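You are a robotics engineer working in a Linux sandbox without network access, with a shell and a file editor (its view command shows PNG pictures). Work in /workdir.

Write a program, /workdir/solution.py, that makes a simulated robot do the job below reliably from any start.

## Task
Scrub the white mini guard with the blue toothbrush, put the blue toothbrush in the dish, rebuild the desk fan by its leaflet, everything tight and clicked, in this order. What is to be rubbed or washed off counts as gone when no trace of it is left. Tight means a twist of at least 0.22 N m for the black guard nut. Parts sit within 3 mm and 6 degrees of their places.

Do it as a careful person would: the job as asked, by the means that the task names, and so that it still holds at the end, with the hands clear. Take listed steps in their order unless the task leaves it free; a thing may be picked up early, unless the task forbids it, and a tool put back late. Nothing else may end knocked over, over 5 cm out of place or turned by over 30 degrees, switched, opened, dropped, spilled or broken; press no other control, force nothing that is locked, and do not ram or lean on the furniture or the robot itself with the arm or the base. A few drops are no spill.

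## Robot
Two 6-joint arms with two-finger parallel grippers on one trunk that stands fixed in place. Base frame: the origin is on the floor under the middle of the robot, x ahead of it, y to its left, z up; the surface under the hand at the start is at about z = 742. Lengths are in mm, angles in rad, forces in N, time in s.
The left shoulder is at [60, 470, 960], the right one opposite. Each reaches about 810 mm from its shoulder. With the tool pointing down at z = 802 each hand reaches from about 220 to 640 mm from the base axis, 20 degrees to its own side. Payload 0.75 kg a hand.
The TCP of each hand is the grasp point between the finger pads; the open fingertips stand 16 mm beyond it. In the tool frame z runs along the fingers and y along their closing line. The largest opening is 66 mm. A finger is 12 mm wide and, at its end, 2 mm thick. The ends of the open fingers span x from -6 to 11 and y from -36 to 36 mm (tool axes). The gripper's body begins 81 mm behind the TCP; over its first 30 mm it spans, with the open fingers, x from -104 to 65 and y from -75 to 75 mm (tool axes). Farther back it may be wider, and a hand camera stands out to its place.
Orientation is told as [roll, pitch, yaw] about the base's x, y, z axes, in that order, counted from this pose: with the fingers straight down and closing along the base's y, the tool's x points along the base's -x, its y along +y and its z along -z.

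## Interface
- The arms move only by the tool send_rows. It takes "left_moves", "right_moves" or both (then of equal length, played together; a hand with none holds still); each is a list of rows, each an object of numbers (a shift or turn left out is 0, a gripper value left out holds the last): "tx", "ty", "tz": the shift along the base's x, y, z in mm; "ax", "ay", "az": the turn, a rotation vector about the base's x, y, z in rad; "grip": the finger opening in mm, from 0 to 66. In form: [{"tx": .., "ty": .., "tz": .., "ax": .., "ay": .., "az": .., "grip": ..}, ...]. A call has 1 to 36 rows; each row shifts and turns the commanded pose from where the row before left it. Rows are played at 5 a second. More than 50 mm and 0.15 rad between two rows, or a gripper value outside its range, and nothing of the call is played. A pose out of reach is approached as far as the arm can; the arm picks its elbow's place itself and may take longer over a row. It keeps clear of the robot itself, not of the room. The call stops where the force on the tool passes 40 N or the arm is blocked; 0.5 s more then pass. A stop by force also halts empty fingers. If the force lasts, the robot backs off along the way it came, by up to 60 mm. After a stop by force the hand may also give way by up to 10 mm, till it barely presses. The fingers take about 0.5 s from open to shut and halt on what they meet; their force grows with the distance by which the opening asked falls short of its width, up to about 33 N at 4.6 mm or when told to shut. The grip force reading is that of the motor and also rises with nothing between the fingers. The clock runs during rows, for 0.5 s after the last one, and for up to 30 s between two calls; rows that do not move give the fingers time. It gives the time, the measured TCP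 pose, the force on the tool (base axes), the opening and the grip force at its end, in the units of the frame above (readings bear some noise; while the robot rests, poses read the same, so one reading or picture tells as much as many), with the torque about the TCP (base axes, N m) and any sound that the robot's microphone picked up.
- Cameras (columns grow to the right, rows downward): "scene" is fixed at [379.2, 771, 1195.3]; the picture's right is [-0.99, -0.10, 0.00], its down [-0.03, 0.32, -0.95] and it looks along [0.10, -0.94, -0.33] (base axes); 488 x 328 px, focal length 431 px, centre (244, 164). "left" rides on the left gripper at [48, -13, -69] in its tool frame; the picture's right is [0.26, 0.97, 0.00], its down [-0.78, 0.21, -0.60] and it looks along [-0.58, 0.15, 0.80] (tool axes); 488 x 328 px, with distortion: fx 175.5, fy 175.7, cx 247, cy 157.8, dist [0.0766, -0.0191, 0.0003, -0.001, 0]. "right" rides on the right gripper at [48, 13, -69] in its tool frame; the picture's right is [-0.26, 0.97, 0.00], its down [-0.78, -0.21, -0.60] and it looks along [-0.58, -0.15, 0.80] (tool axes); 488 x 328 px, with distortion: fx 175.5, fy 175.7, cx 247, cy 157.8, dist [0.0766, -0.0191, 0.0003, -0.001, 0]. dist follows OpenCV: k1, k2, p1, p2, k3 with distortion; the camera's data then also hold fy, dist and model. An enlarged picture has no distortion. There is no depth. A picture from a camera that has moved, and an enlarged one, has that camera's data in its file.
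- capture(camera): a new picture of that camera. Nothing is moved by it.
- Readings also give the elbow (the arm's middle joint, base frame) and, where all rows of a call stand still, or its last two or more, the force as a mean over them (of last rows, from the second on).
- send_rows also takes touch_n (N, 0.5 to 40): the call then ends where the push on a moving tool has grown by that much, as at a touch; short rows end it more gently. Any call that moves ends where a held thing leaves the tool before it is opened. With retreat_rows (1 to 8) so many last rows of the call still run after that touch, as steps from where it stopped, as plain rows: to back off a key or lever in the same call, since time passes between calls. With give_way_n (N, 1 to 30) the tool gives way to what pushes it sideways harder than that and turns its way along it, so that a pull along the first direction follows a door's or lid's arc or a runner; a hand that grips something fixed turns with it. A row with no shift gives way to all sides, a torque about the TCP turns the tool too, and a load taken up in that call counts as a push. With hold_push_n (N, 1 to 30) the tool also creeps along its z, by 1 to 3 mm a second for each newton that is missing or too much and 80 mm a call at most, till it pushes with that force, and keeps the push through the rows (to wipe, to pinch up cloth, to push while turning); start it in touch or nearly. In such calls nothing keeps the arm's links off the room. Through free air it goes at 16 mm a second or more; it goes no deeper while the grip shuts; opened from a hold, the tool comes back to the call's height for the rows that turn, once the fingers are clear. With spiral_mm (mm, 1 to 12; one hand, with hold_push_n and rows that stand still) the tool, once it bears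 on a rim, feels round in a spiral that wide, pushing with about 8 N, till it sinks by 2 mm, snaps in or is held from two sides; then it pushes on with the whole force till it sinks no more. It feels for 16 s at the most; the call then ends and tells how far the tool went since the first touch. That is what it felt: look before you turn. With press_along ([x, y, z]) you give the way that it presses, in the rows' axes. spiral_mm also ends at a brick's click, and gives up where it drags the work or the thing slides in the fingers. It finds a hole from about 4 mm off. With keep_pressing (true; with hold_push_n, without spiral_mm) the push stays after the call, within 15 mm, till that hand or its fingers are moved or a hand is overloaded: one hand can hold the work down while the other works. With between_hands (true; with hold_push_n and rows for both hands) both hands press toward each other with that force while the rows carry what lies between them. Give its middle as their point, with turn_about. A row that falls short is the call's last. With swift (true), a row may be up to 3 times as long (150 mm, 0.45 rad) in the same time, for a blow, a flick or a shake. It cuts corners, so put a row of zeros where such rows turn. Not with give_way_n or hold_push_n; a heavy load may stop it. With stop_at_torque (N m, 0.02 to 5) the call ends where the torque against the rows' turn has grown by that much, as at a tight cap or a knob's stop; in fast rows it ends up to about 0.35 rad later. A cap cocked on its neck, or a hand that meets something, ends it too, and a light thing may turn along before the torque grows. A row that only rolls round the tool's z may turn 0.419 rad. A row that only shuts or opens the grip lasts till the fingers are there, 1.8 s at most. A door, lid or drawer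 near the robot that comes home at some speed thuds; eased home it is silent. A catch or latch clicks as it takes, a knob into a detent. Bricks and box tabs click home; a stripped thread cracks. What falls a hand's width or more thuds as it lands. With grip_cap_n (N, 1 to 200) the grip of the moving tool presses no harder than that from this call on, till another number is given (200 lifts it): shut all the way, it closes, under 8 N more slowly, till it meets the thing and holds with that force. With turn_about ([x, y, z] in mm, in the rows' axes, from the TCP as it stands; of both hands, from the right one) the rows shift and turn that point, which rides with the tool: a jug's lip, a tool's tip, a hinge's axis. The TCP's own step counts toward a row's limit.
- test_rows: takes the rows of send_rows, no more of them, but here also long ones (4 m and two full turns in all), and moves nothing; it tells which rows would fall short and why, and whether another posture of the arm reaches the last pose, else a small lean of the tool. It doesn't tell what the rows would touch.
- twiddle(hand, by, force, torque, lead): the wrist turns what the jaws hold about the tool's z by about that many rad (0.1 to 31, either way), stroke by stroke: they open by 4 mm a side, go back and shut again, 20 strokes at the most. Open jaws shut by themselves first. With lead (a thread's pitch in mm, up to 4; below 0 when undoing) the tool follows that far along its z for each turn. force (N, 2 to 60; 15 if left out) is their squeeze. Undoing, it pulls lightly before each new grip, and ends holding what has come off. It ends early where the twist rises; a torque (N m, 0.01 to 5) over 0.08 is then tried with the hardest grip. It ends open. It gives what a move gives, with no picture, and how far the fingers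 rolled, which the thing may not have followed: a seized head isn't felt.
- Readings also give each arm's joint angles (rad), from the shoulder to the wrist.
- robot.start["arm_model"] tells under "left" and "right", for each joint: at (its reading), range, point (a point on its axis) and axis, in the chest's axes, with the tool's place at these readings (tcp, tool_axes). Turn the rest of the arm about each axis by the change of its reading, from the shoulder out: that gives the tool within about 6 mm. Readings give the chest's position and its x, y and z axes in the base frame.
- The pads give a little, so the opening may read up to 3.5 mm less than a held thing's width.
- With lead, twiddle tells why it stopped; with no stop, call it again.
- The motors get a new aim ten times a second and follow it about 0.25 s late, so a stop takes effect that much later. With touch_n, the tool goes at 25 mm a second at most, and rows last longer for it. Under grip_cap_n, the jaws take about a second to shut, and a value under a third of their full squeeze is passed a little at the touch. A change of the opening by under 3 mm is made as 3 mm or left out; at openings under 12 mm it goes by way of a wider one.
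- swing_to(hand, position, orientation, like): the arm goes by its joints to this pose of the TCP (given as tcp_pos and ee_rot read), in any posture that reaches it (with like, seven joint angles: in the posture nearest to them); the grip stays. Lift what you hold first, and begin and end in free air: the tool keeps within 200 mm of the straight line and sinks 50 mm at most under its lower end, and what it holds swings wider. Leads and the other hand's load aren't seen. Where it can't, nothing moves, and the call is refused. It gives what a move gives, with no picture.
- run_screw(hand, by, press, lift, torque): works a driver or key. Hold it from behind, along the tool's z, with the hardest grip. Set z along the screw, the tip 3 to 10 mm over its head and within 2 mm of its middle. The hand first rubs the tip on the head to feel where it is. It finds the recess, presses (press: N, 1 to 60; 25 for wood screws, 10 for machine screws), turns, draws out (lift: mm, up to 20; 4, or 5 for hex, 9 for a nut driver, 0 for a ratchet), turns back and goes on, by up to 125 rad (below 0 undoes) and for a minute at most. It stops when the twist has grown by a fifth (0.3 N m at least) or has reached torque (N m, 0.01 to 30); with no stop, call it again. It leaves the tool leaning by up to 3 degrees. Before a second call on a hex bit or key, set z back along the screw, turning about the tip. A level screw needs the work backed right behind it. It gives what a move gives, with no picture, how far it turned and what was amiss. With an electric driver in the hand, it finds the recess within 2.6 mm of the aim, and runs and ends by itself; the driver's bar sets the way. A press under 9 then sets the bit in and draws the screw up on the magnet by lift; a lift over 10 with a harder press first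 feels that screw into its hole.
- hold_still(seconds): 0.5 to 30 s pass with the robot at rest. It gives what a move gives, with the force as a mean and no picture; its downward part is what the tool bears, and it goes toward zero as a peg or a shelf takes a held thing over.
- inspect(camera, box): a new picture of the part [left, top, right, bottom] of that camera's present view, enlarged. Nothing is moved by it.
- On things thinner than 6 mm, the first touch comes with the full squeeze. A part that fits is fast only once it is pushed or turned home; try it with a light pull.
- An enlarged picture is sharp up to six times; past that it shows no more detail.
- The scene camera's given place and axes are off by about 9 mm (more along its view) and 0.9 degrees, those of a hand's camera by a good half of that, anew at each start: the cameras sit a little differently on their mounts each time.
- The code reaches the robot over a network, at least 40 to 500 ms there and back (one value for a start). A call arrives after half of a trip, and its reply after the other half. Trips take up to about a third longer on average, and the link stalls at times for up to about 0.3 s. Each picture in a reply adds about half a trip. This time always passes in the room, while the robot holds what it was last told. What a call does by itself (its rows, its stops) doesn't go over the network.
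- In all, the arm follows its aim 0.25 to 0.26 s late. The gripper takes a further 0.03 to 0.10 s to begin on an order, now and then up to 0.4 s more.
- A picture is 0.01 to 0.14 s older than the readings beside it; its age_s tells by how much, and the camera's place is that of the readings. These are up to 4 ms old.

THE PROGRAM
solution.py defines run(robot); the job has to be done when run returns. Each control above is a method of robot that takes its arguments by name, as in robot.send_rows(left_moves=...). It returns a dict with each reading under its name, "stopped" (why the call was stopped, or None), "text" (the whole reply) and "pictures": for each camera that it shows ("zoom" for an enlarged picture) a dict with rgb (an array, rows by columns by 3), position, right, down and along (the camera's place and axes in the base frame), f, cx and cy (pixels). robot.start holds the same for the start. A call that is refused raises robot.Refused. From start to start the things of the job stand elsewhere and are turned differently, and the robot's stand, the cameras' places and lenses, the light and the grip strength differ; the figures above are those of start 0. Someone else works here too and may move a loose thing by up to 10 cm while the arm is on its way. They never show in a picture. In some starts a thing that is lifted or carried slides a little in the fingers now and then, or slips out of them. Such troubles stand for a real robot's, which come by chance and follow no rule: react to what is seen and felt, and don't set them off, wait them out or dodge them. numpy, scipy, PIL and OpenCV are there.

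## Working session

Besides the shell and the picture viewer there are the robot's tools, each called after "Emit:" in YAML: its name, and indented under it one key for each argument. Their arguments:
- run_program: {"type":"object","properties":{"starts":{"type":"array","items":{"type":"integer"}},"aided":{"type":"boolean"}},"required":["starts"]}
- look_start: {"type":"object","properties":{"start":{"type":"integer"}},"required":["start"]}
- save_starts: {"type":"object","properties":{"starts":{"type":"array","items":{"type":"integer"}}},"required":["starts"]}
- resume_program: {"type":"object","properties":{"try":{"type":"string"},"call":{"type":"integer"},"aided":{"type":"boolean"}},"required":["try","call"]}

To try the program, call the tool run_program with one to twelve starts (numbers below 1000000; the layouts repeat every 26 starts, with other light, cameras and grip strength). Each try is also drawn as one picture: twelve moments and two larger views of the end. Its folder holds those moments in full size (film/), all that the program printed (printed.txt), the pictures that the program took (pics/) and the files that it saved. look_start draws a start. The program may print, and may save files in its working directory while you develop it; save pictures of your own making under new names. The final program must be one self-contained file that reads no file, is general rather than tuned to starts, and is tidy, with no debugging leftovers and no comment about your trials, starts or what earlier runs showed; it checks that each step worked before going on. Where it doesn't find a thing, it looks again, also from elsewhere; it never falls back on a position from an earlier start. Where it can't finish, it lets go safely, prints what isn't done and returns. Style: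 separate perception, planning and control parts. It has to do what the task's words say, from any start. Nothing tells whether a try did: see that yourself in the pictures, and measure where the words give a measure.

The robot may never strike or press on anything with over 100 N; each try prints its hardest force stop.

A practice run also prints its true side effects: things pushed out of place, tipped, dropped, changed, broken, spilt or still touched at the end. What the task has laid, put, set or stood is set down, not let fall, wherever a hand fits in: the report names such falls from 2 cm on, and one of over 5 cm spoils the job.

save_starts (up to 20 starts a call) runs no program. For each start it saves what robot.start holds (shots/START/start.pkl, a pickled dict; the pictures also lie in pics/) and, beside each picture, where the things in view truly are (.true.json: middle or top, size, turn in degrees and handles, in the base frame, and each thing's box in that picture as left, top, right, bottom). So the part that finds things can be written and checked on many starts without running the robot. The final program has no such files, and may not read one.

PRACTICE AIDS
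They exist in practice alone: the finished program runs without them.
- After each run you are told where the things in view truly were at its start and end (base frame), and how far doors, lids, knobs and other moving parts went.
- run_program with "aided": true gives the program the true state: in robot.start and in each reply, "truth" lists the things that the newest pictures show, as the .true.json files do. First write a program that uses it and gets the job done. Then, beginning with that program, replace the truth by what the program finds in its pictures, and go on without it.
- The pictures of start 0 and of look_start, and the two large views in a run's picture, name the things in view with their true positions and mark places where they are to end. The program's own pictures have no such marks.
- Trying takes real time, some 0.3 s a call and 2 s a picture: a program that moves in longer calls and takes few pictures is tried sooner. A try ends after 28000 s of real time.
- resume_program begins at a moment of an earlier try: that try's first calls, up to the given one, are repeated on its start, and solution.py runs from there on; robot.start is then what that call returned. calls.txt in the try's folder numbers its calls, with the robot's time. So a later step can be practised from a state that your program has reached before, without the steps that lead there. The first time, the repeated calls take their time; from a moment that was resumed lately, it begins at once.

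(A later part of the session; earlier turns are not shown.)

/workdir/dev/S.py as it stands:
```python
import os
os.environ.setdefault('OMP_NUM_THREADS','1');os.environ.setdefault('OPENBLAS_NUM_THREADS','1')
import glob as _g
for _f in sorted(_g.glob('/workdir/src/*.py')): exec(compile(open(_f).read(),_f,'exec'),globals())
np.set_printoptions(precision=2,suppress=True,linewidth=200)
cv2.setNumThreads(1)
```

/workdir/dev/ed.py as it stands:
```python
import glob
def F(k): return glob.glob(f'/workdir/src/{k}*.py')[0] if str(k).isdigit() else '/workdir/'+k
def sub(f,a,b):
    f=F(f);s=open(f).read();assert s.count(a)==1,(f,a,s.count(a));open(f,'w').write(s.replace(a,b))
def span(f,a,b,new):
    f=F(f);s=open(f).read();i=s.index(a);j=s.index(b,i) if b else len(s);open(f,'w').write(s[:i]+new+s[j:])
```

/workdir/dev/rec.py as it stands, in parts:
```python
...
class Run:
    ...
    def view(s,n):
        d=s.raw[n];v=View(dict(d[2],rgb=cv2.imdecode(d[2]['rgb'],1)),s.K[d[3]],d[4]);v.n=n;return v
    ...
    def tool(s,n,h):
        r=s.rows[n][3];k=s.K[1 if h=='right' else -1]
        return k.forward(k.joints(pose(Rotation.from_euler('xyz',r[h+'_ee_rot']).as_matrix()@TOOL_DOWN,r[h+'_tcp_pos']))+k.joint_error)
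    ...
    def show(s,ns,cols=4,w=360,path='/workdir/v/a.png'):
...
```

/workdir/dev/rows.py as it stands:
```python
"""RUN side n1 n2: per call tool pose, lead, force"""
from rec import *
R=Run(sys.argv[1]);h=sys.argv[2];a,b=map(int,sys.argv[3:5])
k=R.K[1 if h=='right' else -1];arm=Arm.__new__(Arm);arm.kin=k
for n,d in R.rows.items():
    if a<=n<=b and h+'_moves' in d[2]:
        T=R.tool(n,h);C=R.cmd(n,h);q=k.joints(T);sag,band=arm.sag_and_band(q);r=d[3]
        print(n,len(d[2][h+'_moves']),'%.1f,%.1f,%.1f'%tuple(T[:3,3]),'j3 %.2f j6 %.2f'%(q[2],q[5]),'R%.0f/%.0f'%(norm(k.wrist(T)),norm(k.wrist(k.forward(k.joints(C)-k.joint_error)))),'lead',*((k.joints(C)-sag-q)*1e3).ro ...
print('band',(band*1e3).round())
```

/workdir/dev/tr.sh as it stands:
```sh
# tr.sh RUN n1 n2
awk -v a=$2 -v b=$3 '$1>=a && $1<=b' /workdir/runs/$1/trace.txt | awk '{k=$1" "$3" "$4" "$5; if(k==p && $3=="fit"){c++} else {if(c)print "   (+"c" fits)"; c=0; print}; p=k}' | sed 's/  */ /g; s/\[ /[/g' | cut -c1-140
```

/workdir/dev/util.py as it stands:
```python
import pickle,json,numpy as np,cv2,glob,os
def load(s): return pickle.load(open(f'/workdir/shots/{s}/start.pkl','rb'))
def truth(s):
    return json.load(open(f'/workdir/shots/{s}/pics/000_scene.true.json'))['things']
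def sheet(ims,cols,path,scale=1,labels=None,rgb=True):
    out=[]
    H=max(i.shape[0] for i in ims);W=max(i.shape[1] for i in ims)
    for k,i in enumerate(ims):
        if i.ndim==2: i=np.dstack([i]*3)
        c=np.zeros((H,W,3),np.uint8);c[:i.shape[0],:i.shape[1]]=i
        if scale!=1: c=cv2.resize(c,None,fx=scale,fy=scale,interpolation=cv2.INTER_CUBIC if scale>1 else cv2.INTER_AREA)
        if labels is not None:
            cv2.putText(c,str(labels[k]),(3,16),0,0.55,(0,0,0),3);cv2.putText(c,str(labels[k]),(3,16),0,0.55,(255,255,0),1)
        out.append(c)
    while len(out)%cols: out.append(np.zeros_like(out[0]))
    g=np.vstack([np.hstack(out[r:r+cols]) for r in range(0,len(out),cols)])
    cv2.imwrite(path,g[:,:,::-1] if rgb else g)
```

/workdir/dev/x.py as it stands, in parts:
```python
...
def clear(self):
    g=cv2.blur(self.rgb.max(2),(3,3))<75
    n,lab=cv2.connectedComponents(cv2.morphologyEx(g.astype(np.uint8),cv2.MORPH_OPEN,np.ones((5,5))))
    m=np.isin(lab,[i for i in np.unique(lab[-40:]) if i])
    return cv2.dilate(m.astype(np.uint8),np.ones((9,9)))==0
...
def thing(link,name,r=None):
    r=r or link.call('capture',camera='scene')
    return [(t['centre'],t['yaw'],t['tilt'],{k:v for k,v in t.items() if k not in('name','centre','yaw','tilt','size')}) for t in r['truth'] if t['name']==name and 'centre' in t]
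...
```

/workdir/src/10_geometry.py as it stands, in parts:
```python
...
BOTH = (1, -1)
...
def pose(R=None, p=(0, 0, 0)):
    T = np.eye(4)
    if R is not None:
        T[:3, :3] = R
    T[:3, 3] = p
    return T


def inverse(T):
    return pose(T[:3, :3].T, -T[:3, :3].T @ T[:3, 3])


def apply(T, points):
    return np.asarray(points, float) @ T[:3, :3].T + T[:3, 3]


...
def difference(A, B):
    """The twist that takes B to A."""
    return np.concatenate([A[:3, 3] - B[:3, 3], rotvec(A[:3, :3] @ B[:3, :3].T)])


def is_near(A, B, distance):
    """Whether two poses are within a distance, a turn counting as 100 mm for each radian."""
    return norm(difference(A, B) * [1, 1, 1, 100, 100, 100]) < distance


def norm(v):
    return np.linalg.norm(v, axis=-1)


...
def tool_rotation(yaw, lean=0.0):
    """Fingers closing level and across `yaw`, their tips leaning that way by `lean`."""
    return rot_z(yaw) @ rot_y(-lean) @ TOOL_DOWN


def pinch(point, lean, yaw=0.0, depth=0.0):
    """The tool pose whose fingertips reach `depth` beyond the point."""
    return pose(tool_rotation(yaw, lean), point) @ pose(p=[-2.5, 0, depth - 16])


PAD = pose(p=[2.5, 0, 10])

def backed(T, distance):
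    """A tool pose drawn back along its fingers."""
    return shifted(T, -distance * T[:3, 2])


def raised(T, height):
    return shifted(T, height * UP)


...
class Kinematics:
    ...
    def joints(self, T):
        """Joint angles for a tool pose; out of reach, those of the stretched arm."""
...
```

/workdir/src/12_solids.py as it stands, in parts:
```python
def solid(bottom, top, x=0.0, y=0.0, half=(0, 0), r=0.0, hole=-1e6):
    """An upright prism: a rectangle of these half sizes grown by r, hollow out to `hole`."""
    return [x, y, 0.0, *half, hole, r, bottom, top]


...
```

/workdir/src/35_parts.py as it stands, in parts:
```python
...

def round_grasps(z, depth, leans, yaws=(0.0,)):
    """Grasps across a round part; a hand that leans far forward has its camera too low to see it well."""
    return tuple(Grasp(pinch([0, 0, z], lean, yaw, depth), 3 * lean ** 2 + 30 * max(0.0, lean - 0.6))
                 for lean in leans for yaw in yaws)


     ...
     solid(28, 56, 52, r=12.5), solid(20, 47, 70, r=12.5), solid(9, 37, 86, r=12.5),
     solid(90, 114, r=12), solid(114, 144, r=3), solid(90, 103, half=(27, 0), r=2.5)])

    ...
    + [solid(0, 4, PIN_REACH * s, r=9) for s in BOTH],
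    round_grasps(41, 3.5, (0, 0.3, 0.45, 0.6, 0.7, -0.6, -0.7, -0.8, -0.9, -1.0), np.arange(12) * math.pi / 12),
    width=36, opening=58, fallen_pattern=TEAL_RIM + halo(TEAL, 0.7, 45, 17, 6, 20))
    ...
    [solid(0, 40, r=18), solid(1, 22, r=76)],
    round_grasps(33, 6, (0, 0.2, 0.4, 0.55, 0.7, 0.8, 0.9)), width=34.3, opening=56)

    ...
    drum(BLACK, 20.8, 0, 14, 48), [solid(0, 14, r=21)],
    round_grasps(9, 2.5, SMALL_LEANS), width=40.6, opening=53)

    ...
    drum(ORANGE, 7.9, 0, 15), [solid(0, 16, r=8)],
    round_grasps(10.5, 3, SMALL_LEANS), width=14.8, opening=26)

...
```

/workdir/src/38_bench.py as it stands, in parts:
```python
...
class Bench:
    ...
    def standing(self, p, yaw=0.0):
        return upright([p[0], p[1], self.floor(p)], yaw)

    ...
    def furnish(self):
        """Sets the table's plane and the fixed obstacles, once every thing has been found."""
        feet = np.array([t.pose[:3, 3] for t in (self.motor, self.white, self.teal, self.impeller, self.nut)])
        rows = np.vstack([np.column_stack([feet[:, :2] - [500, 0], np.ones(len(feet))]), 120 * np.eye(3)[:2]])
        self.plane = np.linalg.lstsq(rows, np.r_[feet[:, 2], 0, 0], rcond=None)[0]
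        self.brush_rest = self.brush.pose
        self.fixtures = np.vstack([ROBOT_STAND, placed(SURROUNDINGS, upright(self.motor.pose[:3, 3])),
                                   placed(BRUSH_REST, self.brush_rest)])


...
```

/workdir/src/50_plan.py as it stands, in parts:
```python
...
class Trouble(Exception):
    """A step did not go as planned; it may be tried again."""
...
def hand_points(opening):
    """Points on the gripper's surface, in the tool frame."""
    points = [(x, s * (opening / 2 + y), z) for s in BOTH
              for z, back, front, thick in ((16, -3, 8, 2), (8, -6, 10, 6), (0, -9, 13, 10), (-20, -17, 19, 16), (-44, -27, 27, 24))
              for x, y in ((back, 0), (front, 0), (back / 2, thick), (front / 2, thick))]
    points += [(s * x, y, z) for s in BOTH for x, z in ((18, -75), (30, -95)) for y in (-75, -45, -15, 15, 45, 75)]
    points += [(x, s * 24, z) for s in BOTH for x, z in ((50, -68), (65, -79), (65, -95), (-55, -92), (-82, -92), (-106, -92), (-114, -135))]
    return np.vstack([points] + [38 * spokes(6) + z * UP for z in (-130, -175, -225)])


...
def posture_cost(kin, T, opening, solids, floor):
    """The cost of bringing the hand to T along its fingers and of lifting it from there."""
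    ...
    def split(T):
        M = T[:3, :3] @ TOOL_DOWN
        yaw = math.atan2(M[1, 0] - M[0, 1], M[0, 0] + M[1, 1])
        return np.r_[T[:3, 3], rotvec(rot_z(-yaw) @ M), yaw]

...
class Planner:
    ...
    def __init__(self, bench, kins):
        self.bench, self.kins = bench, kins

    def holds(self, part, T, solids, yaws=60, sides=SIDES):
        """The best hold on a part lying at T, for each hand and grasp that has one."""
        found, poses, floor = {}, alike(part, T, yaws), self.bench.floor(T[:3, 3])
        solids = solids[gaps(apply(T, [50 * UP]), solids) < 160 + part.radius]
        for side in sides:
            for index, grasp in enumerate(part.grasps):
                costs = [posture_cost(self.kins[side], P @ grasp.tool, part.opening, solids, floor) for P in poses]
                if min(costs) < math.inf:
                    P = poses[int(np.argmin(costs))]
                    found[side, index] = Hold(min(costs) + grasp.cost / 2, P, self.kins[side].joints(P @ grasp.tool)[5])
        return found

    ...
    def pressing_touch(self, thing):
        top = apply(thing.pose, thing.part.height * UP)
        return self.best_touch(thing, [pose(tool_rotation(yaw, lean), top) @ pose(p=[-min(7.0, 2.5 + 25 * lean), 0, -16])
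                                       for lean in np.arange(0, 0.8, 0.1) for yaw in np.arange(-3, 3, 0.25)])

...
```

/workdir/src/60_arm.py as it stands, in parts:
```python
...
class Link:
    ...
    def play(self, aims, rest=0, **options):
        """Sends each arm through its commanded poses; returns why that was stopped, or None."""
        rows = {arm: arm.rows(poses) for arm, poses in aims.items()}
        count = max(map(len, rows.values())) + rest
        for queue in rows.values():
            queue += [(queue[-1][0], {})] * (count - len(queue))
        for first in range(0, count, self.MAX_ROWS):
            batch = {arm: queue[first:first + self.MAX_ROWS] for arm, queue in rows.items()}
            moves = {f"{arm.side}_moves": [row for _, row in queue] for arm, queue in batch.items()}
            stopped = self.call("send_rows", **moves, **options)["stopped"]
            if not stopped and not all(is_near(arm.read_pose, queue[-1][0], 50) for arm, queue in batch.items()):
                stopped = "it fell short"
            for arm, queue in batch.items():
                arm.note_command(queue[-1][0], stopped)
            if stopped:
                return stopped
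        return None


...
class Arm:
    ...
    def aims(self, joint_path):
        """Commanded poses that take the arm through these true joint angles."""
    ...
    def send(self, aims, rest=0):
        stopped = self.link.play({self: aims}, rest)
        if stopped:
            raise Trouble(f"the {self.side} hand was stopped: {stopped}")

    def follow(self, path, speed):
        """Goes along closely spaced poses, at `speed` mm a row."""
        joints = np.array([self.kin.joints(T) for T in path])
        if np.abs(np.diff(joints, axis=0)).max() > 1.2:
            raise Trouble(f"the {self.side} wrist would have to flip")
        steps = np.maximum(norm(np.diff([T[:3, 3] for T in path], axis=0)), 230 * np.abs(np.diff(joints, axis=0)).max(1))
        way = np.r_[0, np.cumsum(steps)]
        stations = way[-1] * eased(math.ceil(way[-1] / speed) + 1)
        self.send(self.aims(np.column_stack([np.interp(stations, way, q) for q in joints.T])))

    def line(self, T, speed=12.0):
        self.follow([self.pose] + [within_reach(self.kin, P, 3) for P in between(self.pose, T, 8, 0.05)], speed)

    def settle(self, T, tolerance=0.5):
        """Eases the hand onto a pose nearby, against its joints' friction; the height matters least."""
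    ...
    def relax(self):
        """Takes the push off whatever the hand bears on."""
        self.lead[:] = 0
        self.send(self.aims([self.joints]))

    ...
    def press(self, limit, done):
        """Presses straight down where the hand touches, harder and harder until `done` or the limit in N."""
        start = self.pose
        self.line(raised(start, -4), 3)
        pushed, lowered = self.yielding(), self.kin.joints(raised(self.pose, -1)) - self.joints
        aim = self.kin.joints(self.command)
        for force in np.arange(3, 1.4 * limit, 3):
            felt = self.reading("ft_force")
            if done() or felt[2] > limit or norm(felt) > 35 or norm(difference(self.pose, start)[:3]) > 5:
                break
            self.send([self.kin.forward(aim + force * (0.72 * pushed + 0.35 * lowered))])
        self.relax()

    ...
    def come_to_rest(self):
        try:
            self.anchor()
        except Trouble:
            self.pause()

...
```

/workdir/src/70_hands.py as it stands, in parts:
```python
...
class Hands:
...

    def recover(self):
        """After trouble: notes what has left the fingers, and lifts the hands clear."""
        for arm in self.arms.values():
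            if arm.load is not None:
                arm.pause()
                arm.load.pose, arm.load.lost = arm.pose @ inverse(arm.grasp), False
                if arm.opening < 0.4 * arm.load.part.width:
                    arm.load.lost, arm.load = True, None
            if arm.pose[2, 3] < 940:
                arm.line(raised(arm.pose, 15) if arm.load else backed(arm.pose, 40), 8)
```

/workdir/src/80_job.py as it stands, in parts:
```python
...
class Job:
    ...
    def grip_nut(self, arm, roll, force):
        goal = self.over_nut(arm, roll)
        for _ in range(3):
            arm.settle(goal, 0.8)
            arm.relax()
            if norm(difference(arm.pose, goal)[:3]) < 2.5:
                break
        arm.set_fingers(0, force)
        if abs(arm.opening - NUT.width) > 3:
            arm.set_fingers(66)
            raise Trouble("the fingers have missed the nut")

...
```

View /workdir/v/a.png

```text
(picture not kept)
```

```bash
cd /workdir/dev
bash tr.sh 056_start121 757 815 | grep -v "fits" | cut -c1-130; python3 rows.py 056_start121 left 795 812 | cut -c1-120; echo; python3 rows.py 056_start108 right 504 511 | cut -c1-120;  python3 rows.py 056_start108 right 797 803 | cut -c1-120;  bash tr.sh 056_start108 707 823 | grep -E "pick o|relax|touch|\*\*|descend" | cut -c1-120
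```

```text
757 1188 ===== mount the teal guard cpu 37
757 1188 pick teal front guard right cost 22 lean 0.89 [679. -60.2 741.3] -> [329.9 205.1 741.5]
763 1207 fit teal pick 0.88/1.0 at [678.2 -60. 740.4] d -0.8 0.2 -1.0 /-3 -3 1
766 1209 fit teal take 0.87/0.9 at [678.5 -60.1 740.3] d 0.3 -0.0 -0.1 /-0 -0 -0
769 1213 settle 2 -0.5 0.6 -0.8 /-1 5 1
770 1215 took 36.2
771 1216 set_down
777 1228 fit teal check_grasp 0.87/0.9 at [330.2 203.4 765. ] d 1.0 -0.2 0.5 /17 -12 -0
786 1238 relax release [326.3 196.8 792.4] [-0.9, -1.7, 1.2] 0.02
789 1242 pick teal front guard left cost 2 lean 0.60 [329.9 205.1 741.5] -> [449.4 -44.5 873.7]
796 1256 fit teal pick 0.77/0.7 at [329.1 206.3 741.7] d -0.8 1.2 0.3 /-2 6 2
799 1258 fit teal take 0.72/0.7 at [329.5 206.5 741.8] d 0.4 0.2 0.0 /-2 -1 -4
802 1262 settle 2 0.6 -0.4 -0.6 /4 -4 3
803 1263 took 36.2
804 1264 fit_on
809 1273 fit teal check_grasp 0.35/0.5 at [449. -41.7 904.7] d -1.1 1.2 -0.1 /-6 14 11
809 1273 !! Trying to mount the teal guard: the teal front guard does not sit in the fingers as it should.
809 1273 recover
810 1274 set_down
812 1279 ** send_rows stopped in row 13 (left hand): the held thing left the tool; the commanded pose is now the measured one None
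812 1279 !! Trying to mount the teal guard: the left hand was stopped: stopped in row 13 (left hand): the held thing left the tool
812 1279 recover
813 1280 search
797 5 339.0,219.4,809.5 j3 2.03 j6 -2.24 R369/367 lead 6 11 12 8 -8 0 F 1 1 1 M -0.06 w 58.7  
798 1 336.3,218.8,807.1 j3 2.04 j6 -2.24 R366/366 lead 3 14 8 5 -1 1 F 0 1 1 M -0.02 w 58.7  
800 4 332.7,212.4,795.8 j3 2.04 j6 -2.25 R366/368 lead 2 15 0 12 -3 -14 F -1 1 1 M -0.08 w 58.7  
801 1 333.0,210.9,794.0 j3 2.04 j6 -2.26 R367/368 lead 1 15 1 9 2 -9 F -1 0 0 M -0.09 w 58.7  
802 1 332.8,210.7,793.9 j3 2.04 j6 -2.26 R367/368 lead -3 11 0 6 9 -7 F 1 0 0 M 0.03 w 58.7  
803 3 331.8,209.9,794.7 j3 2.04 j6 -2.27 R367/368 lead -3 11 0 0 2 1 F -1 0 -1 M 0.06 w 36.2  
804 2 332.1,210.5,796.3 j3 2.04 j6 -2.26 R367/368 lead -1 -12 1 0 6 2 F 1 0 -3 M 0.05 w 36.2  
805 9 331.9,212.1,974.8 j3 1.86 j6 -1.85 R407/411 lead -1 -5 -13 3 10 0 F 1 0 -2 M 0.02 w 36.2  
806 17 447.1,-38.8,976.6 j3 1.00 j6 -0.19 R558/561 lead 3 21 -18 -5 4 8 F -3 4 -2 M 0.03 w 35.4  
807 2 448.0,-40.0,958.5 j3 1.04 j6 -0.20 R553/553 lead 3 17 3 0 -3 4 F 0 -1 0 M 0.0 w 35.4  
811 2 447.1,-37.5,976.6 j3 0.99 j6 -0.19 R558/562 lead 1 -8 -29 -1 16 3 F 1 0 -1 M 0.01 w 35.4  
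812 17 366.5,133.8,981.0 j3 1.71 j6 -1.43 R440/411 lead -145 -107 142 -8 237 -407 F -1 0 0 M 0.01 w 0.0  the held thing 
band [ 2. 13.  8.  3.  4.  2.]

504 14 442.1,-49.5,867.9 j3 0.81 j6 -2.79 R577/576 lead 1 0 7 0 -4 -6 F 2 3 1 M 0.01 w 66.0  
505 1 441.7,-50.3,866.6 j3 0.82 j6 -2.80 R577/576 lead 1 15 2 3 1 -3 F 1 1 2 M -0.01 w 66.0  
506 1 442.1,-49.9,868.1 j3 0.81 j6 -2.80 R577/576 lead 1 -1 7 -2 -4 1 F 2 2 0 M 0.01 w 66.0  
507 3 442.3,-48.8,870.5 j3 0.80 j6 -2.80 R578/576 lead -2 -1 15 2 -9 -1 F 0 0 0 M 0.01 w 40.6  
508 14 431.4,-40.3,870.2 j3 0.81 j6 1.53 R577/576 lead -25 2 8 -2 -6 1272 F -7 -3 1 M -0.12 w 35.8 : the torque grew by 
509 1 441.0,-48.2,876.7 j3 0.79 j6 1.52 R579/577 lead 20 3 17 7 -19 7 F -4 -4 2 M 0.0 w 5.8  the held thing left the too
510 6 444.9,-44.2,934.4 j3 0.65 j6 1.52 R590/588 lead 1 1 28 1 -2 0 F -1 -1 -1 M 0.05 w 0.0  the held thing left the too
511 7 442.9,-46.0,999.0 j3 0.43 j6 1.52 R602/599 lead 2 -4 59 -1 -26 -3 F 1 2 1 M -0.01 w 0.0  
band [ 2. 19.  8.  3.  4.  2.]
797 1 553.4,-52.5,916.3 j3 1.10 j6 -0.08 R545/542 lead 0 55 23 5 23 -7 F 9 6 18 M 0.02 w 0.0  
798 1 553.1,-52.6,915.9 j3 1.10 j6 -0.09 R544/541 lead 1 64 24 0 33 1 F 5 5 20 M 0.0 w 0.0  
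799 1 553.0,-52.5,915.8 j3 1.10 j6 -0.09 R545/540 lead 0 68 33 3 33 -5 F 8 5 21 M -0.03 w 0.0  
800 1 553.1,-52.4,915.7 j3 1.10 j6 -0.09 R545/539 lead 0 74 40 2 36 -5 F 7 5 27 M -0.03 w 0.0  
801 7 531.5,-87.4,907.0 j3 1.25 j6 -0.09 R523/530 lead 18 -44 -47 2 -10 3 F 10 5 0 M 0.0 w 0.0  
802 6 508.3,-92.9,956.3 j3 1.30 j6 -0.09 R515/512 lead -20 10 16 -4 -23 -2 F 4 2 1 M 0.0 w 0.0  
803 3 508.2,-93.1,956.3 j3 1.30 j6 -0.09 R515/512 lead -19 11 14 -4 -23 -2 F 4 4 -1 M -0.04 w 0.0  
band [ 2. 17.  8.  3.  4.  2.]
707 1184 pick orange rim cap left cost 19 lean 0.45 [675.8 308.6 747. ] -> [307.2 153.3 743.9]
735 1224 relax release [312.1 160.2 770.7] [-0.4, -0.4, 1.0] -0.03
738 1228 pick orange rim cap right cost 11 lean 0.60 [307.2 153.3 743.9] -> [554.6 -49.1 882.2]
769 1273 descend True 1.1 -0.3 -0.2 /-2 -4 -4 [0.8, 1.2, 3.6]
776 1278 relax press [549.5 -48.5 903.4] [2.6, 2.9, 20.3] -0.06
777 1279 relax release [549.1 -49.2 904.6] [-2.3, -1.6, -0.4] 0.05
780 1283 touch
802 1309 touch
821 1328 ** send_rows None snap
823 1332 pick orange rim cap left cost 9 lean 0.60 [453.3 87.6 746.1] -> [328.6 -49.4 881.6]
```

```bash
cd /workdir/dev && python3 rows.py 056_start108 right 769 796 | cut -c1-95 | sed 's/ j3 [^ ]*//'; python3 rows.py 056_start108 right 808 821 | cut -c1-95| sed 's/ j3 [^ ]*//'; bash tr.sh 056_start108 755 772 | grep fit | cut -c1-110; W=480 C=3 python3 rec.py 056_start121 777 809 827
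```

```text
769 4 549.1,-48.8,904.4 j6 1.01 R574/572 lead 1 13 14 2 -9 0 F 1 1 4 M -0.02 w 14.9  
771 3 549.1,-48.8,904.4 j6 1.01 R573/572 lead 1 19 9 -3 -8 7 F -2 0 4 M -0.07 w 14.9  
772 1 549.7,-48.2,904.0 j6 1.01 R573/571 lead 0 22 17 1 -4 9 F -2 -1 8 M 0.02 w 14.9  
773 1 549.8,-48.2,903.8 j6 1.03 R572/571 lead -1 31 14 11 6 -2 F 0 2 13 M -0.06 w 14.9 
774 1 549.8,-48.3,903.7 j6 1.03 R572/570 lead -1 38 18 13 8 -3 F 2 2 14 M -0.03 w 14.9 
775 1 549.7,-48.4,903.6 j6 1.03 R572/570 lead -1 44 24 15 8 0 F 0 0 15 M 0.04 w 14.9  
776 1 549.5,-48.5,903.4 j6 1.03 R572/569 lead -1 52 25 19 12 1 F 3 3 20 M -0.06 w 14.9 
777 1 549.1,-49.2,904.6 j6 1.02 R571/572 lead 2 6 -6 -6 2 6 F -2 -2 0 M 0.05 w 14.9  
778 1 548.8,-49.2,904.6 j6 1.02 R571/571 lead 0 0 0 0 -1 -1 F 0 -1 -1 M 0.0 w 14.9  
779 2 548.8,-48.7,903.9 j6 1.02 R571/571 lead 0 -1 0 -1 2 -1 F 2 3 -1 M -0.03 w 25.9  
780 5 526.1,-49.5,934.3 j6 1.04 R563/562 lead 2 -17 5 -3 4 -1 F 5 4 0 M 0.03 w 25.9  
781 3 524.5,-51.3,933.6 j6 1.04 R563/562 lead 3 -13 0 -7 -3 3 F 0 1 -2 M 0.05 w 0.0  
782 2 523.2,-52.6,942.0 j6 1.02 R564/566 lead 1 -12 -16 2 5 -4 F 0 1 -2 M 0.04 w 0.0  
783 9 552.4,-50.8,946.3 j6 -0.07 R555/556 lead -4 17 -8 1 0 -8 F -2 -1 0 M 0.04 w 0.0  
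784 2 553.6,-50.0,933.4 j6 -0.07 R553/551 lead -4 15 13 5 -10 -9 F 0 0 2 M 0.01 w 0.0  
786 4 553.2,-51.4,922.5 j6 -0.08 R549/548 lead -3 20 4 6 -6 -4 F -1 2 2 M 0.0 w 0.0  
787 1 554.1,-52.6,917.9 j6 -0.08 R548/548 lead -2 23 -4 1 0 2 F 0 0 2 M -0.03 w 0.0  
788 1 554.6,-52.2,917.6 j6 -0.09 R547/548 lead 3 16 -10 -5 7 6 F -1 -1 4 M 0.02 w 0.0  
789 1 554.1,-52.4,918.4 j6 -0.08 R548/549 lead 3 -11 -10 2 3 -3 F 0 0 -2 M -0.01 w 0.0 
790 1 554.6,-51.2,919.6 j6 -0.08 R549/549 lead 2 10 -10 -1 4 0 F -3 -1 -1 M 0.02 w 0.0 
791 4 554.6,-51.5,917.5 j6 -0.09 R548/547 lead 3 21 3 -7 0 5 F -1 0 7 M 0.0 w 0.0  
792 3 555.2,-51.0,917.5 j6 -0.09 R547/545 lead 1 18 9 2 -3 -4 F -1 -2 7 M 0.0 w 0.0  
793 1 555.2,-50.9,917.2 j6 -0.09 R547/545 lead 1 25 11 -2 6 4 F -1 -2 9 M -0.02 w 0.0  
794 1 555.0,-51.2,917.0 j6 -0.10 R547/544 lead 2 30 20 -6 4 9 F -1 0 11 M 0.01 w 0.0  
795 1 555.0,-52.3,916.4 j6 -0.10 R546/543 lead 4 38 19 -6 12 7 F 3 3 14 M 0.02 w 0.0  
796 1 554.9,-52.5,916.3 j6 -0.10 R546/542 lead 4 45 25 -7 16 7 F 4 4 16 M 0.01 w 0.0  
band [ 2. 19.  8.  3.  4.  2.]
808 4 553.6,-51.9,920.4 j6 -0.08 R549/548 lead -2 17 3 2 -5 -3 F 0 0 1 M 0.0 w 0.0  
809 1 553.5,-52.0,917.7 j6 -0.08 R549/548 lead -1 17 1 0 -8 0 F -2 -2 2 M -0.02 w 0.0  
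810 1 555.3,-51.0,919.1 j6 -0.08 R549/549 lead -1 -13 -3 1 -2 -3 F 3 2 -1 M 0.0 w 0.0  
811 1 554.7,-51.8,918.9 j6 -0.08 R549/549 lead -1 -14 -6 6 5 -2 F 1 2 -1 M -0.02 w 0.0 
812 3 555.7,-51.5,917.3 j6 -0.08 R547/547 lead 0 20 2 5 7 -1 F 0 -1 9 M 0.02 w 0.0  
813 3 556.7,-50.9,917.2 j6 -0.08 R547/545 lead -1 18 6 2 2 -1 F 0 -1 8 M 0.02 w 0.0  
814 1 556.7,-51.3,916.7 j6 -0.08 R546/545 lead -1 26 6 6 13 -6 F 1 1 11 M 0.0 w 0.0  
815 1 556.6,-51.4,916.6 j6 -0.08 R546/544 lead -1 33 11 4 18 -4 F 2 2 12 M -0.04 w 0.0 
816 1 556.3,-51.7,916.3 j6 -0.08 R546/543 lead 0 39 16 0 20 -3 F 1 -1 13 M 0.02 w 0.0  
817 1 555.4,-52.6,916.2 j6 -0.08 R545/542 lead -1 48 19 6 20 -9 F 1 1 15 M -0.02 w 0.0 
818 1 555.4,-52.8,916.1 j6 -0.09 R545/542 lead 2 54 25 -7 24 5 F 3 4 19 M -0.03 w 0.0  
819 1 555.2,-52.6,915.8 j6 -0.08 R545/541 lead -1 60 31 4 27 -8 F 5 5 20 M -0.02 w 0.0 
820 1 554.8,-52.4,915.7 j6 -0.09 R545/540 lead 0 67 36 -2 32 2 F 6 5 21 M -0.02 w 0.0  
821 1 555.1,-52.4,915.3 j6 -0.09 R545/539 lead 0 73 40 -3 40 3 F 8 8 29 M -0.02 w 0.0  
band [ 2. 19.  8.  3.  4.  2.]
757 1256 fit_on
764 1266 fit orange check_grasp 1.00/1.0 at [554.5 -51.6 905.8] d 0.2 -0.8 -0.0 /-4 1 -3
770 1273 fit orange check_grasp 0.89/1.0 at [556.6 -48.9 881.9] d 0.8 0.5 -0.1 /1 9 4Traceback (most recent call last):
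  File "/workdir/dev/rec.py", line 38, in <module>
    Run(sys.argv[1]).show([int(a) for a in sys.argv[2:]],w=int(os.environ.get('W',360)),cols=int(os.environ.get('C',4)))
    ~~~~~~~~~~~~~~~~~~~~~^^^^^^^^^^^^^^^^^^^^^^^^^^^^^^^^^^^^^^^^^^^^^^^^^^^^^^^^^^^^^^^^^^^^^^^^^^^^^^^^^^^^^^^^^^^^^^^
  File "/workdir/dev/rec.py", line 34, in show
    v=s.view(m);k=w/max(v.rgb.shape[1],v.rgb.shape[0]*1.25)
  File "/workdir/dev/rec.py", line 15, in view
    d=s.raw[n];v=View(dict(d[2],rgb=cv2.imdecode(d[2]['rgb'],1)),s.K[d[3]],d[4]);v.n=n;return v
      ~~~~~^^^
KeyError: 827
```

View /workdir/v/a.png

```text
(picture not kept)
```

```bash
cd /workdir/dev
python3 - <<'E'
from rec import *
R=Run('056_start121');ns=[n for n in R.raw if n>812][:10];R.show([777,809,ns[3],ns[7]],cols=4,w=400)
E
```

```text
(no output)
```

View /workdir/v/a.png

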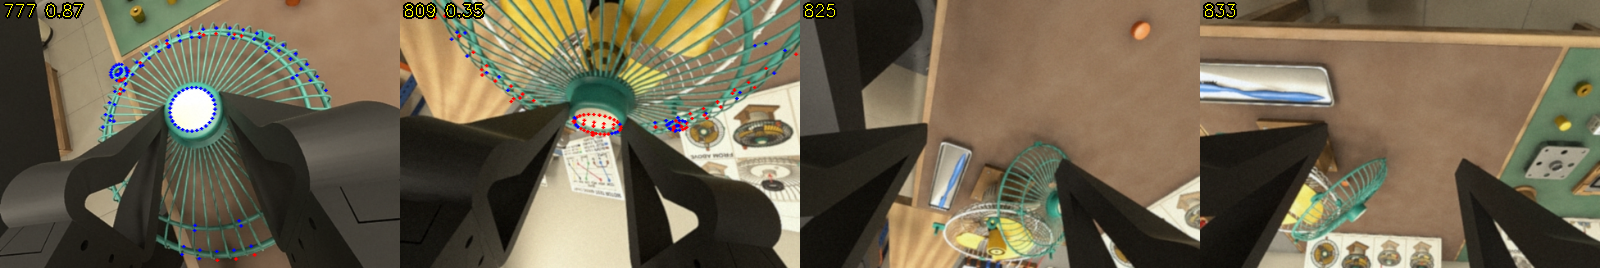

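```bash
cd /workdir/dev && cat > an51.py <<'E'
"""slides and slips of held parts"""
from rec import *
import glob
for f in sorted(sum([glob.glob(f'/workdir/runs/{a}*') for a in sys.argv[1:]],[])):
    R=Run(f.split('/')[-1]);out=[];by={}
    for d in R.fits:
        if d[9]=='check_grasp' and 'blue' not in d[2]: by.setdefault(d[1],[]).append(d)
    for n,F in by.items():
        b=max(F,key=lambda d:d[8]);v=R.view(b[4][0]);g=F[0][3];pad=(v.tool@PAD)[:3,3]
        s=apply(b[7]@inverse(g),pad)-pad;t=difference(b[7],g)[3:]
        if norm(s)>2.8 or norm(t)>.12 or b[8]<.5: out.append('%d %s %.2f dz%.0f tool(%.0f,%.0f) piv%.2f'%(n,b[2][:2],b[8],s[2],*(s@v.tool[:3,:3])[::2],t@v.tool[:3,1]))
    print(f.split('start')[1],len(by),' | '.join(out))
E
python3 an51.py 046 050 056; for a in "056_start105 right 767 769" "056_start105 right 891 893" "056_start105 right 932 935" "056_start109 right 494 496"; do python3 rows.py $a | cut -c1-100 | grep -v band| sed 's/ j3.* F/ F/'; done
```

```text
55 15 
56 1 
57 26 111 wh 0.81 dz0 tool(-3,0) piv-0.00 | 514 bl 0.83 dz-2 tool(-3,2) piv0.01 | 537 or 1.00 dz-3 tool(-0,3) piv-0.05
59 17 115 wh 0.87 dz1 tool(-1,-2) piv0.01 | 464 wh 0.93 dz2 tool(0,-3) piv-0.05 | 501 wh 0.88 dz-1 tool(2,1) piv-0.01 | 896 te 0.41 dz-0 tool(-1,1) piv-0.08 | 900 te 0.38 dz-1 tool(0,1) piv0.08
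60 20 
72 18 231 wh 0.94 dz-0 tool(0,-1) piv0.01 | 345 wh 0.80 dz-1 tool(2,-0) piv-0.00
79 19 209 wh 0.87 dz0 tool(1,-1) piv-0.00
81 3 93 wh 0.87 dz-2 tool(1,1) piv-0.01
82 13 198 wh 0.92 dz-0 tool(2,-1) piv-0.00
85 30 249 wh 0.79 dz2 tool(-4,-2) piv0.00 | 974 or 1.00 dz-2 tool(-2,2) piv0.01
95 3 
99 13 93 wh 0.89 dz-1 tool(2,1) piv-0.00 | 183 wh 0.85 dz-0 tool(-1,0) piv0.02 | 331 wh 0.92 dz1 tool(-1,-2) piv0.01 | 471 wh 0.96 dz1 tool(-1,-1) piv-0.01 | 584 wh 0.94 dz2 tool(0,-3) piv0.00
104 20 232 wh 0.92 dz-1 tool(1,-0) piv-0.01 | 270 wh 0.85 dz-2 tool(-2,1) piv-0.00 | 365 or 1.00 dz-2 tool(-1,3) piv0.00
105 20 
106 16 254 wh 0.83 dz1 tool(-2,-1) piv0.01 | 515 wh 0.87 dz-1 tool(-1,1) piv0.02 | 638 wh 0.42 dz1 tool(0,-1) piv-0.00 | 708 or 1.00 dz-3 tool(-2,4) piv-0.07 | 1044 or 1.00 dz-3 tool(-0,3) piv0.06
107 20 199 wh 0.98 dz0 tool(-2,-0) piv-0.01 | 508 wh 0.78 dz-2 tool(-1,1) piv0.01
108 20 248 wh 0.94 dz-0 tool(-0,0) piv0.02 | 304 wh 0.73 dz3 tool(-2,-2) piv0.00 | 657 te 0.87 dz4 tool(4,-1) piv0.00 | 729 or 1.00 dz-3 tool(-2,4) piv0.03
109 20 292 wh 0.83 dz-1 tool(-3,1) piv0.01 | 406 bl 0.86 dz-3 tool(-1,3) piv0.01 | 457 or 1.00 dz-3 tool(-1,3) piv-0.06 | 552 wh 0.84 dz0 tool(-2,-0) piv-0.01
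111 5 142 wh 0.82 dz-0 tool(-2,1) piv-0.00 | 297 wh 0.89 dz1 tool(-3,-1) piv0.01
121 15 172 wh 0.90 dz1 tool(-0,-2) piv-0.01 | 265 wh 0.77 dz0 tool(-2,-1) piv-0.01 | 313 wh 0.93 dz1 tool(-1,-2) piv-0.01 | 515 wh 0.41 dz-1 tool(3,2) piv-0.14 | 525 wh 0.95 dz-2 tool(-0,1) piv0.11 | 809 te 0.35 dz-0 tool(1,-1) piv0.00
767 2 676.2,-113.1,791.7 F 0 0 -2 M 0.02 w 35.9  
768 2 681.2,-128.7,791.8 F 7 3 -3 M 0.01 w 35.9  
769 9 667.8,-133.2,972.7 F 0 -1 -1 M -0.02 w 0.0  t
891 3 544.6,-259.0,763.6 F 3 1 0 M -0.04 w 14.8  
892 2 545.5,-258.7,766.7 F 1 1 -2 M -0.03 w 14.8  
893 10 544.0,-259.4,852.5 F 0 0 -2 M -0.02 w 0.0
932 1 544.3,-260.6,762.4 F 1 -1 1 M -0.04 w 25.7  
933 3 544.6,-262.4,761.7 F 0 1 4 M 0.01 w 14.8  
934 2 542.7,-263.1,762.9 F 1 1 -2 M 0.0 w 14.8  
935 10 541.7,-263.8,956.1 F 0 0 -2 M -0.01 w 0.0 : 
494 3 396.5,-6.0,774.1 F 2 4 -1 M 0.03 w 2.7  
495 2 395.4,-7.1,774.0 F 2 2 -1 M -0.02 w 2.7  
496 9 394.1,-8.4,950.6 F 0 1 -2 M 0.0 w 0.0  the held
```

```bash
cd /workdir/dev; python3 rows.py 056_start105 right 760 769 | cut -c1-110; bash tr.sh 056_start105 749 842 | grep -E "pick t|examined|took" | cut -c1-120;  bash tr.sh 056_start105 877 999 | grep -E "pick o|examined|took|check_g" | cut -c1-120; bash tr.sh 056_start109 483 965 | grep -E "pick [wbo]|examined" | cut -c1-120
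```

```text
760 1 677.3,-112.8,793.6 j3 0.67 j6 -0.50 R589/590 lead 1 28 -13 9 1 -4 F -2 -1 1 M 0.01 w 57.7  
761 1 677.8,-112.9,790.9 j3 0.67 j6 -0.51 R589/590 lead -2 25 -11 -2 2 3 F -1 0 1 M 0.05 w 57.7  
762 1 677.9,-113.2,794.9 j3 0.67 j6 -0.50 R589/590 lead -3 -4 -19 1 8 2 F 6 4 -1 M 0.0 w 57.7  
763 1 678.3,-112.6,797.4 j3 0.67 j6 -0.51 R589/590 lead -4 19 -13 0 3 6 F -4 -2 0 M 0.01 w 57.7  
764 1 679.3,-115.0,793.7 j3 0.67 j6 -0.50 R589/591 lead -2 24 -17 1 9 3 F -6 -3 1 M -0.06 w 57.7  
765 1 677.9,-114.7,791.3 j3 0.65 j6 -0.50 R590/590 lead 3 16 2 8 -9 -4 F -5 -2 1 M -0.03 w 57.7  
766 3 677.5,-113.1,792.0 j3 0.65 j6 -0.51 R590/590 lead 2 18 -3 0 -3 0 F -2 -1 2 M -0.01 w 35.9  
767 2 676.2,-113.1,791.7 j3 0.64 j6 -0.50 R591/590 lead 1 -26 16 2 -16 1 F 0 0 -2 M 0.02 w 35.9  
768 2 681.2,-128.7,791.8 j3 0.67 j6 -0.54 R589/588 lead 0 -24 15 7 -3 -6 F 7 3 -3 M 0.01 w 35.9  
769 9 667.8,-133.2,972.7 j3 0.52 j6 -0.40 R598/597 lead 1 -28 24 -4 -11 0 F 0 -1 -1 M -0.02 w 0.0  the held th
band [ 2. 21.  8.  3.  4.  2.]
749 1270 pick teal front guard right cost 16 lean 0.70 [683.2 -109.2 740.1] -> [453. -93.4 874.2]
766 1299 took 35.9
801 1347 examined teal front guard 0.86 [673.4 -128.6 740.6] yaw 1.57 roll 0.00 tilt 0.00
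801 1347 pick teal front guard right cost 5 lean 0.60 [673.4 -128.6 740.6] -> [453. -93.4 874.2]
818 1367 took 35.9
877 1449 pick orange rim cap right cost 3 lean 0.00 [541.8 -259.7 740.9] -> [340. -93.5 879.3]
891 1466 took 14.8
922 1510 examined orange rim cap 1.00 [542.2 -261.4 739.7] yaw 0.01 roll -0.01 tilt 0.01
922 1510 pick orange rim cap right cost 3 lean 0.00 [542.2 -261.4 739.7] -> [340. -93.5 879.3]
933 1524 took 14.8
965 1569 examined orange rim cap 1.00 [533.4 -266.9 740.4] yaw -0.00 roll 0.01 tilt 0.02
965 1569 pick orange rim cap right cost 3 lean 0.00 [533.4 -266.9 740.4] -> [340. -93.5 879.3]
978 1585 took 14.6
984 1595 fit orange check_grasp 0.94/1.0 at [340.9 -95. 905.8] d 0.1 -0.8 -0.0 /-14 -5 -0
990 1602 fit orange check_grasp 1.00/1.0 at [339.9 -93.6 879.4] d -0.1 0.1 0.1 /-4 7 0
483 777 pick white mini guard right cost 0 lean 0.43 [438.3 84.8 743.2] -> [447.8 -195.7 836.6]
530 840 examined white mini guard 0.99 [397. 0.6 742.9] yaw 2.22 roll 0.00 tilt 0.01
530 840 pick white mini guard right cost 2 lean 0.49 [397. 0.6 742.9] -> [447.8 -195.7 836.6]
574 899 pick black guard nut right cost 1 lean 0.00 [312.9 -41.3 743.7] -> [447.8 -195.6 846.6]
607 939 examined black guard nut 0.93 [274.2 -62. 742. ] yaw 0.00 roll -0.02 tilt 0.03
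607 939 pick black guard nut right cost 1 lean 0.00 [274.2 -62. 742. ] -> [447.8 -195.6 846.6]
843 1280 pick orange rim cap right cost 4 lean 0.15 [584.9 -345.3 743.3] -> [561.8 -193. 880.1]
880 1318 pick orange rim cap right cost 3 lean 0.00 [312.9 22.7 743.7] -> [335.9 -197.6 880.6]
916 1366 examined orange rim cap 1.00 [272.3 19.2 741.5] yaw 0.00 roll -0.00 tilt 0.00
916 1366 pick orange rim cap right cost 2 lean 0.00 [272.3 19.2 741.5] -> [335.9 -197.6 880.6]
```

```bash
cd /workdir/dev && cat > /tmp/e.py <<'E'
from ed import *
# hand shape
span(50,'    points += [(s * x, y, z) for s in BOTH for x, z in ((18','    return np.vstack([points] + [38','''    points += [(x, y, -75) for x in (-18, 0, 18) for y in (-75, -55, -35, 35, 55, 75)]
    points += [(x, y, -95) for x in (-30, 30) for y in (-75, -45, -15, 15, 45, 75)]
    points += [(x, y, z) for x, z in ((50, -68), (65, -79), (-52, -92), (-70, -92), (-88, -92), (-106, -92)) for y in (-24, -8, 8, 24)]
    points += [(x, y, z) for x, z in ((65, -95), (-114, -135)) for y in (-24, 0, 24)]
''')
sub(35,'solid(90, 114, r=12), solid(114, 144, r=3), ','solid(90, 144, r=12), ')
# grips
sub(10,'''PAD = pose''','''def fingertip(point, lean, yaw=0.0):
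    """The tool pose that has the lowest part of its fingertips at the point."""
    return pinch(point, lean, yaw) @ pose(p=[-np.clip(15 * lean, -4.5, 4.5), 0, 0])


PAD = pose''')
sub(35,'def round_grasps(z, depth, leans','def round_grasps(z, leans')
sub(35,'"""Grasps across a round part; a hand','"""Grasps across a round part, down to the height z; a hand')
sub(35,'pinch([0, 0, z], lean, yaw, depth)','fingertip([0, 0, z], lean, yaw)')
sub(35,'round_grasps(41, 3.5,','round_grasps(35,');sub(35,'round_grasps(33, 6,','round_grasps(26,')
sub(35,'round_grasps(9, 2.5,','round_grasps(4.5,');sub(35,'round_grasps(10.5, 3,','round_grasps(5.5,')
sub(50,'''[pose(tool_rotation(yaw, lean), top) @ pose(p=[-min(7.0, 2.5 + 25 * lean), 0, -16])
                                       for lean''','''[fingertip(top, lean, yaw) for lean''')
# mishaps
sub(50,'''        self.bench, self.kins = bench, kins
''','''        self.bench, self.kins = bench, kins
        self.mishaps = []

    def wariness(self, T):
        """A cost for tool poses like those in which a hand has run into something."""
        offs = [difference(T, mishap) for mishap in self.mishaps if norm((T - mishap)[:3, 3]) < 70]
        return sum(25 * max(0.0, 1 - norm(off[3:]) / 0.8) for off in offs)
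''')
sub(50,'''                costs = [posture_cost(self.kins[side], P @ grasp.tool, part.opening, solids, floor) for P in poses]''',
'''                costs = [posture_cost(self.kins[side], P @ grasp.tool, part.opening, solids, floor) + self.wariness(P @ grasp.tool)
                         for P in poses]''')
# fell short, recover
sub(60,'''            if not stopped and not all(is_near(arm.read_pose, queue[-1][0], 50) for arm, queue in batch.items()):
                stopped = "it fell short"
''','')
sub(60,'''        self.send(self.aims(np.column_stack([np.interp(stations, way, q) for q in joints.T])))
''','''        self.send(self.aims(np.column_stack([np.interp(stations, way, q) for q in joints.T])))
        if not is_near(self.pose, path[-1], 45):
            self.adrift = True
            raise Trouble(f"the {self.side} hand has fallen short")
''')
sub(60,'0.72 * pushed + 0.35 * lowered','0.65 * pushed + 0.43 * lowered')
span(70,'    def recover',None,'''    def recover(self):
        """After trouble: notes what has left the fingers and where a hand was stopped, and lifts the hands clear."""
        for arm in self.arms.values():
            if arm.adrift:
                self.planner.mishaps.append(arm.pose)
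            arm.come_to_rest()
            if arm.load is not None:
                arm.load.pose, arm.load.lost = arm.pose @ inverse(arm.grasp), False
                if arm.opening < 0.4 * arm.load.part.width:
                    arm.load.lost, arm.load.mounted, arm.load = True, False, None
            if arm.pose[2, 3] < 940:
                arm.line(raised(arm.pose, 15) if arm.load else backed(arm.pose, 40), 8)


''')
sub(80,'''            arm.settle(goal, 0.8)
            arm.relax()
''','''            arm.settle(goal, 0.8)
            arm.come_to_rest()
''')
sub(38,'''        self.brush_rest = self.brush.pose
''','''        for thing in (self.nut, *self.caps):
            thing.pose = self.standing(thing.pose[:3, 3])
        self.brush_rest = self.brush.pose
''')
E
python3 - < /tmp/e.py; W=400 C=4 python3 - <<'E'
from rec import *
R=Run('056_start121');R.show([515,525],cols=4,w=400,path='/workdir/v/b.png');R2=Run('056_start106');R2.show([638],cols=1,w=400,path='/workdir/v/c.png')
a,b=cv2.imread('/workdir/v/b.png'),cv2.imread('/workdir/v/c.png');h=min(len(a),len(b));cv2.imwrite('/workdir/v/a.png',np.hstack([a[:h],b[:h]]))
for r,n in((R,515),(R2,638),(R,809)): print([('%.2f'%d[8]) for d in r.fits if d[1]==n])
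E
```

```text
['0.41', '0.33', '0.29', '0.31', '0.38', '0.32', '0.30', '0.28', '0.31']
['0.41', '0.28', '0.42', '0.33', '0.29', '0.31', '0.29', '0.32', '0.35']
['0.35', '0.32', '0.30', '0.32', '0.31', '0.29', '0.22', '0.27', '0.25']
```

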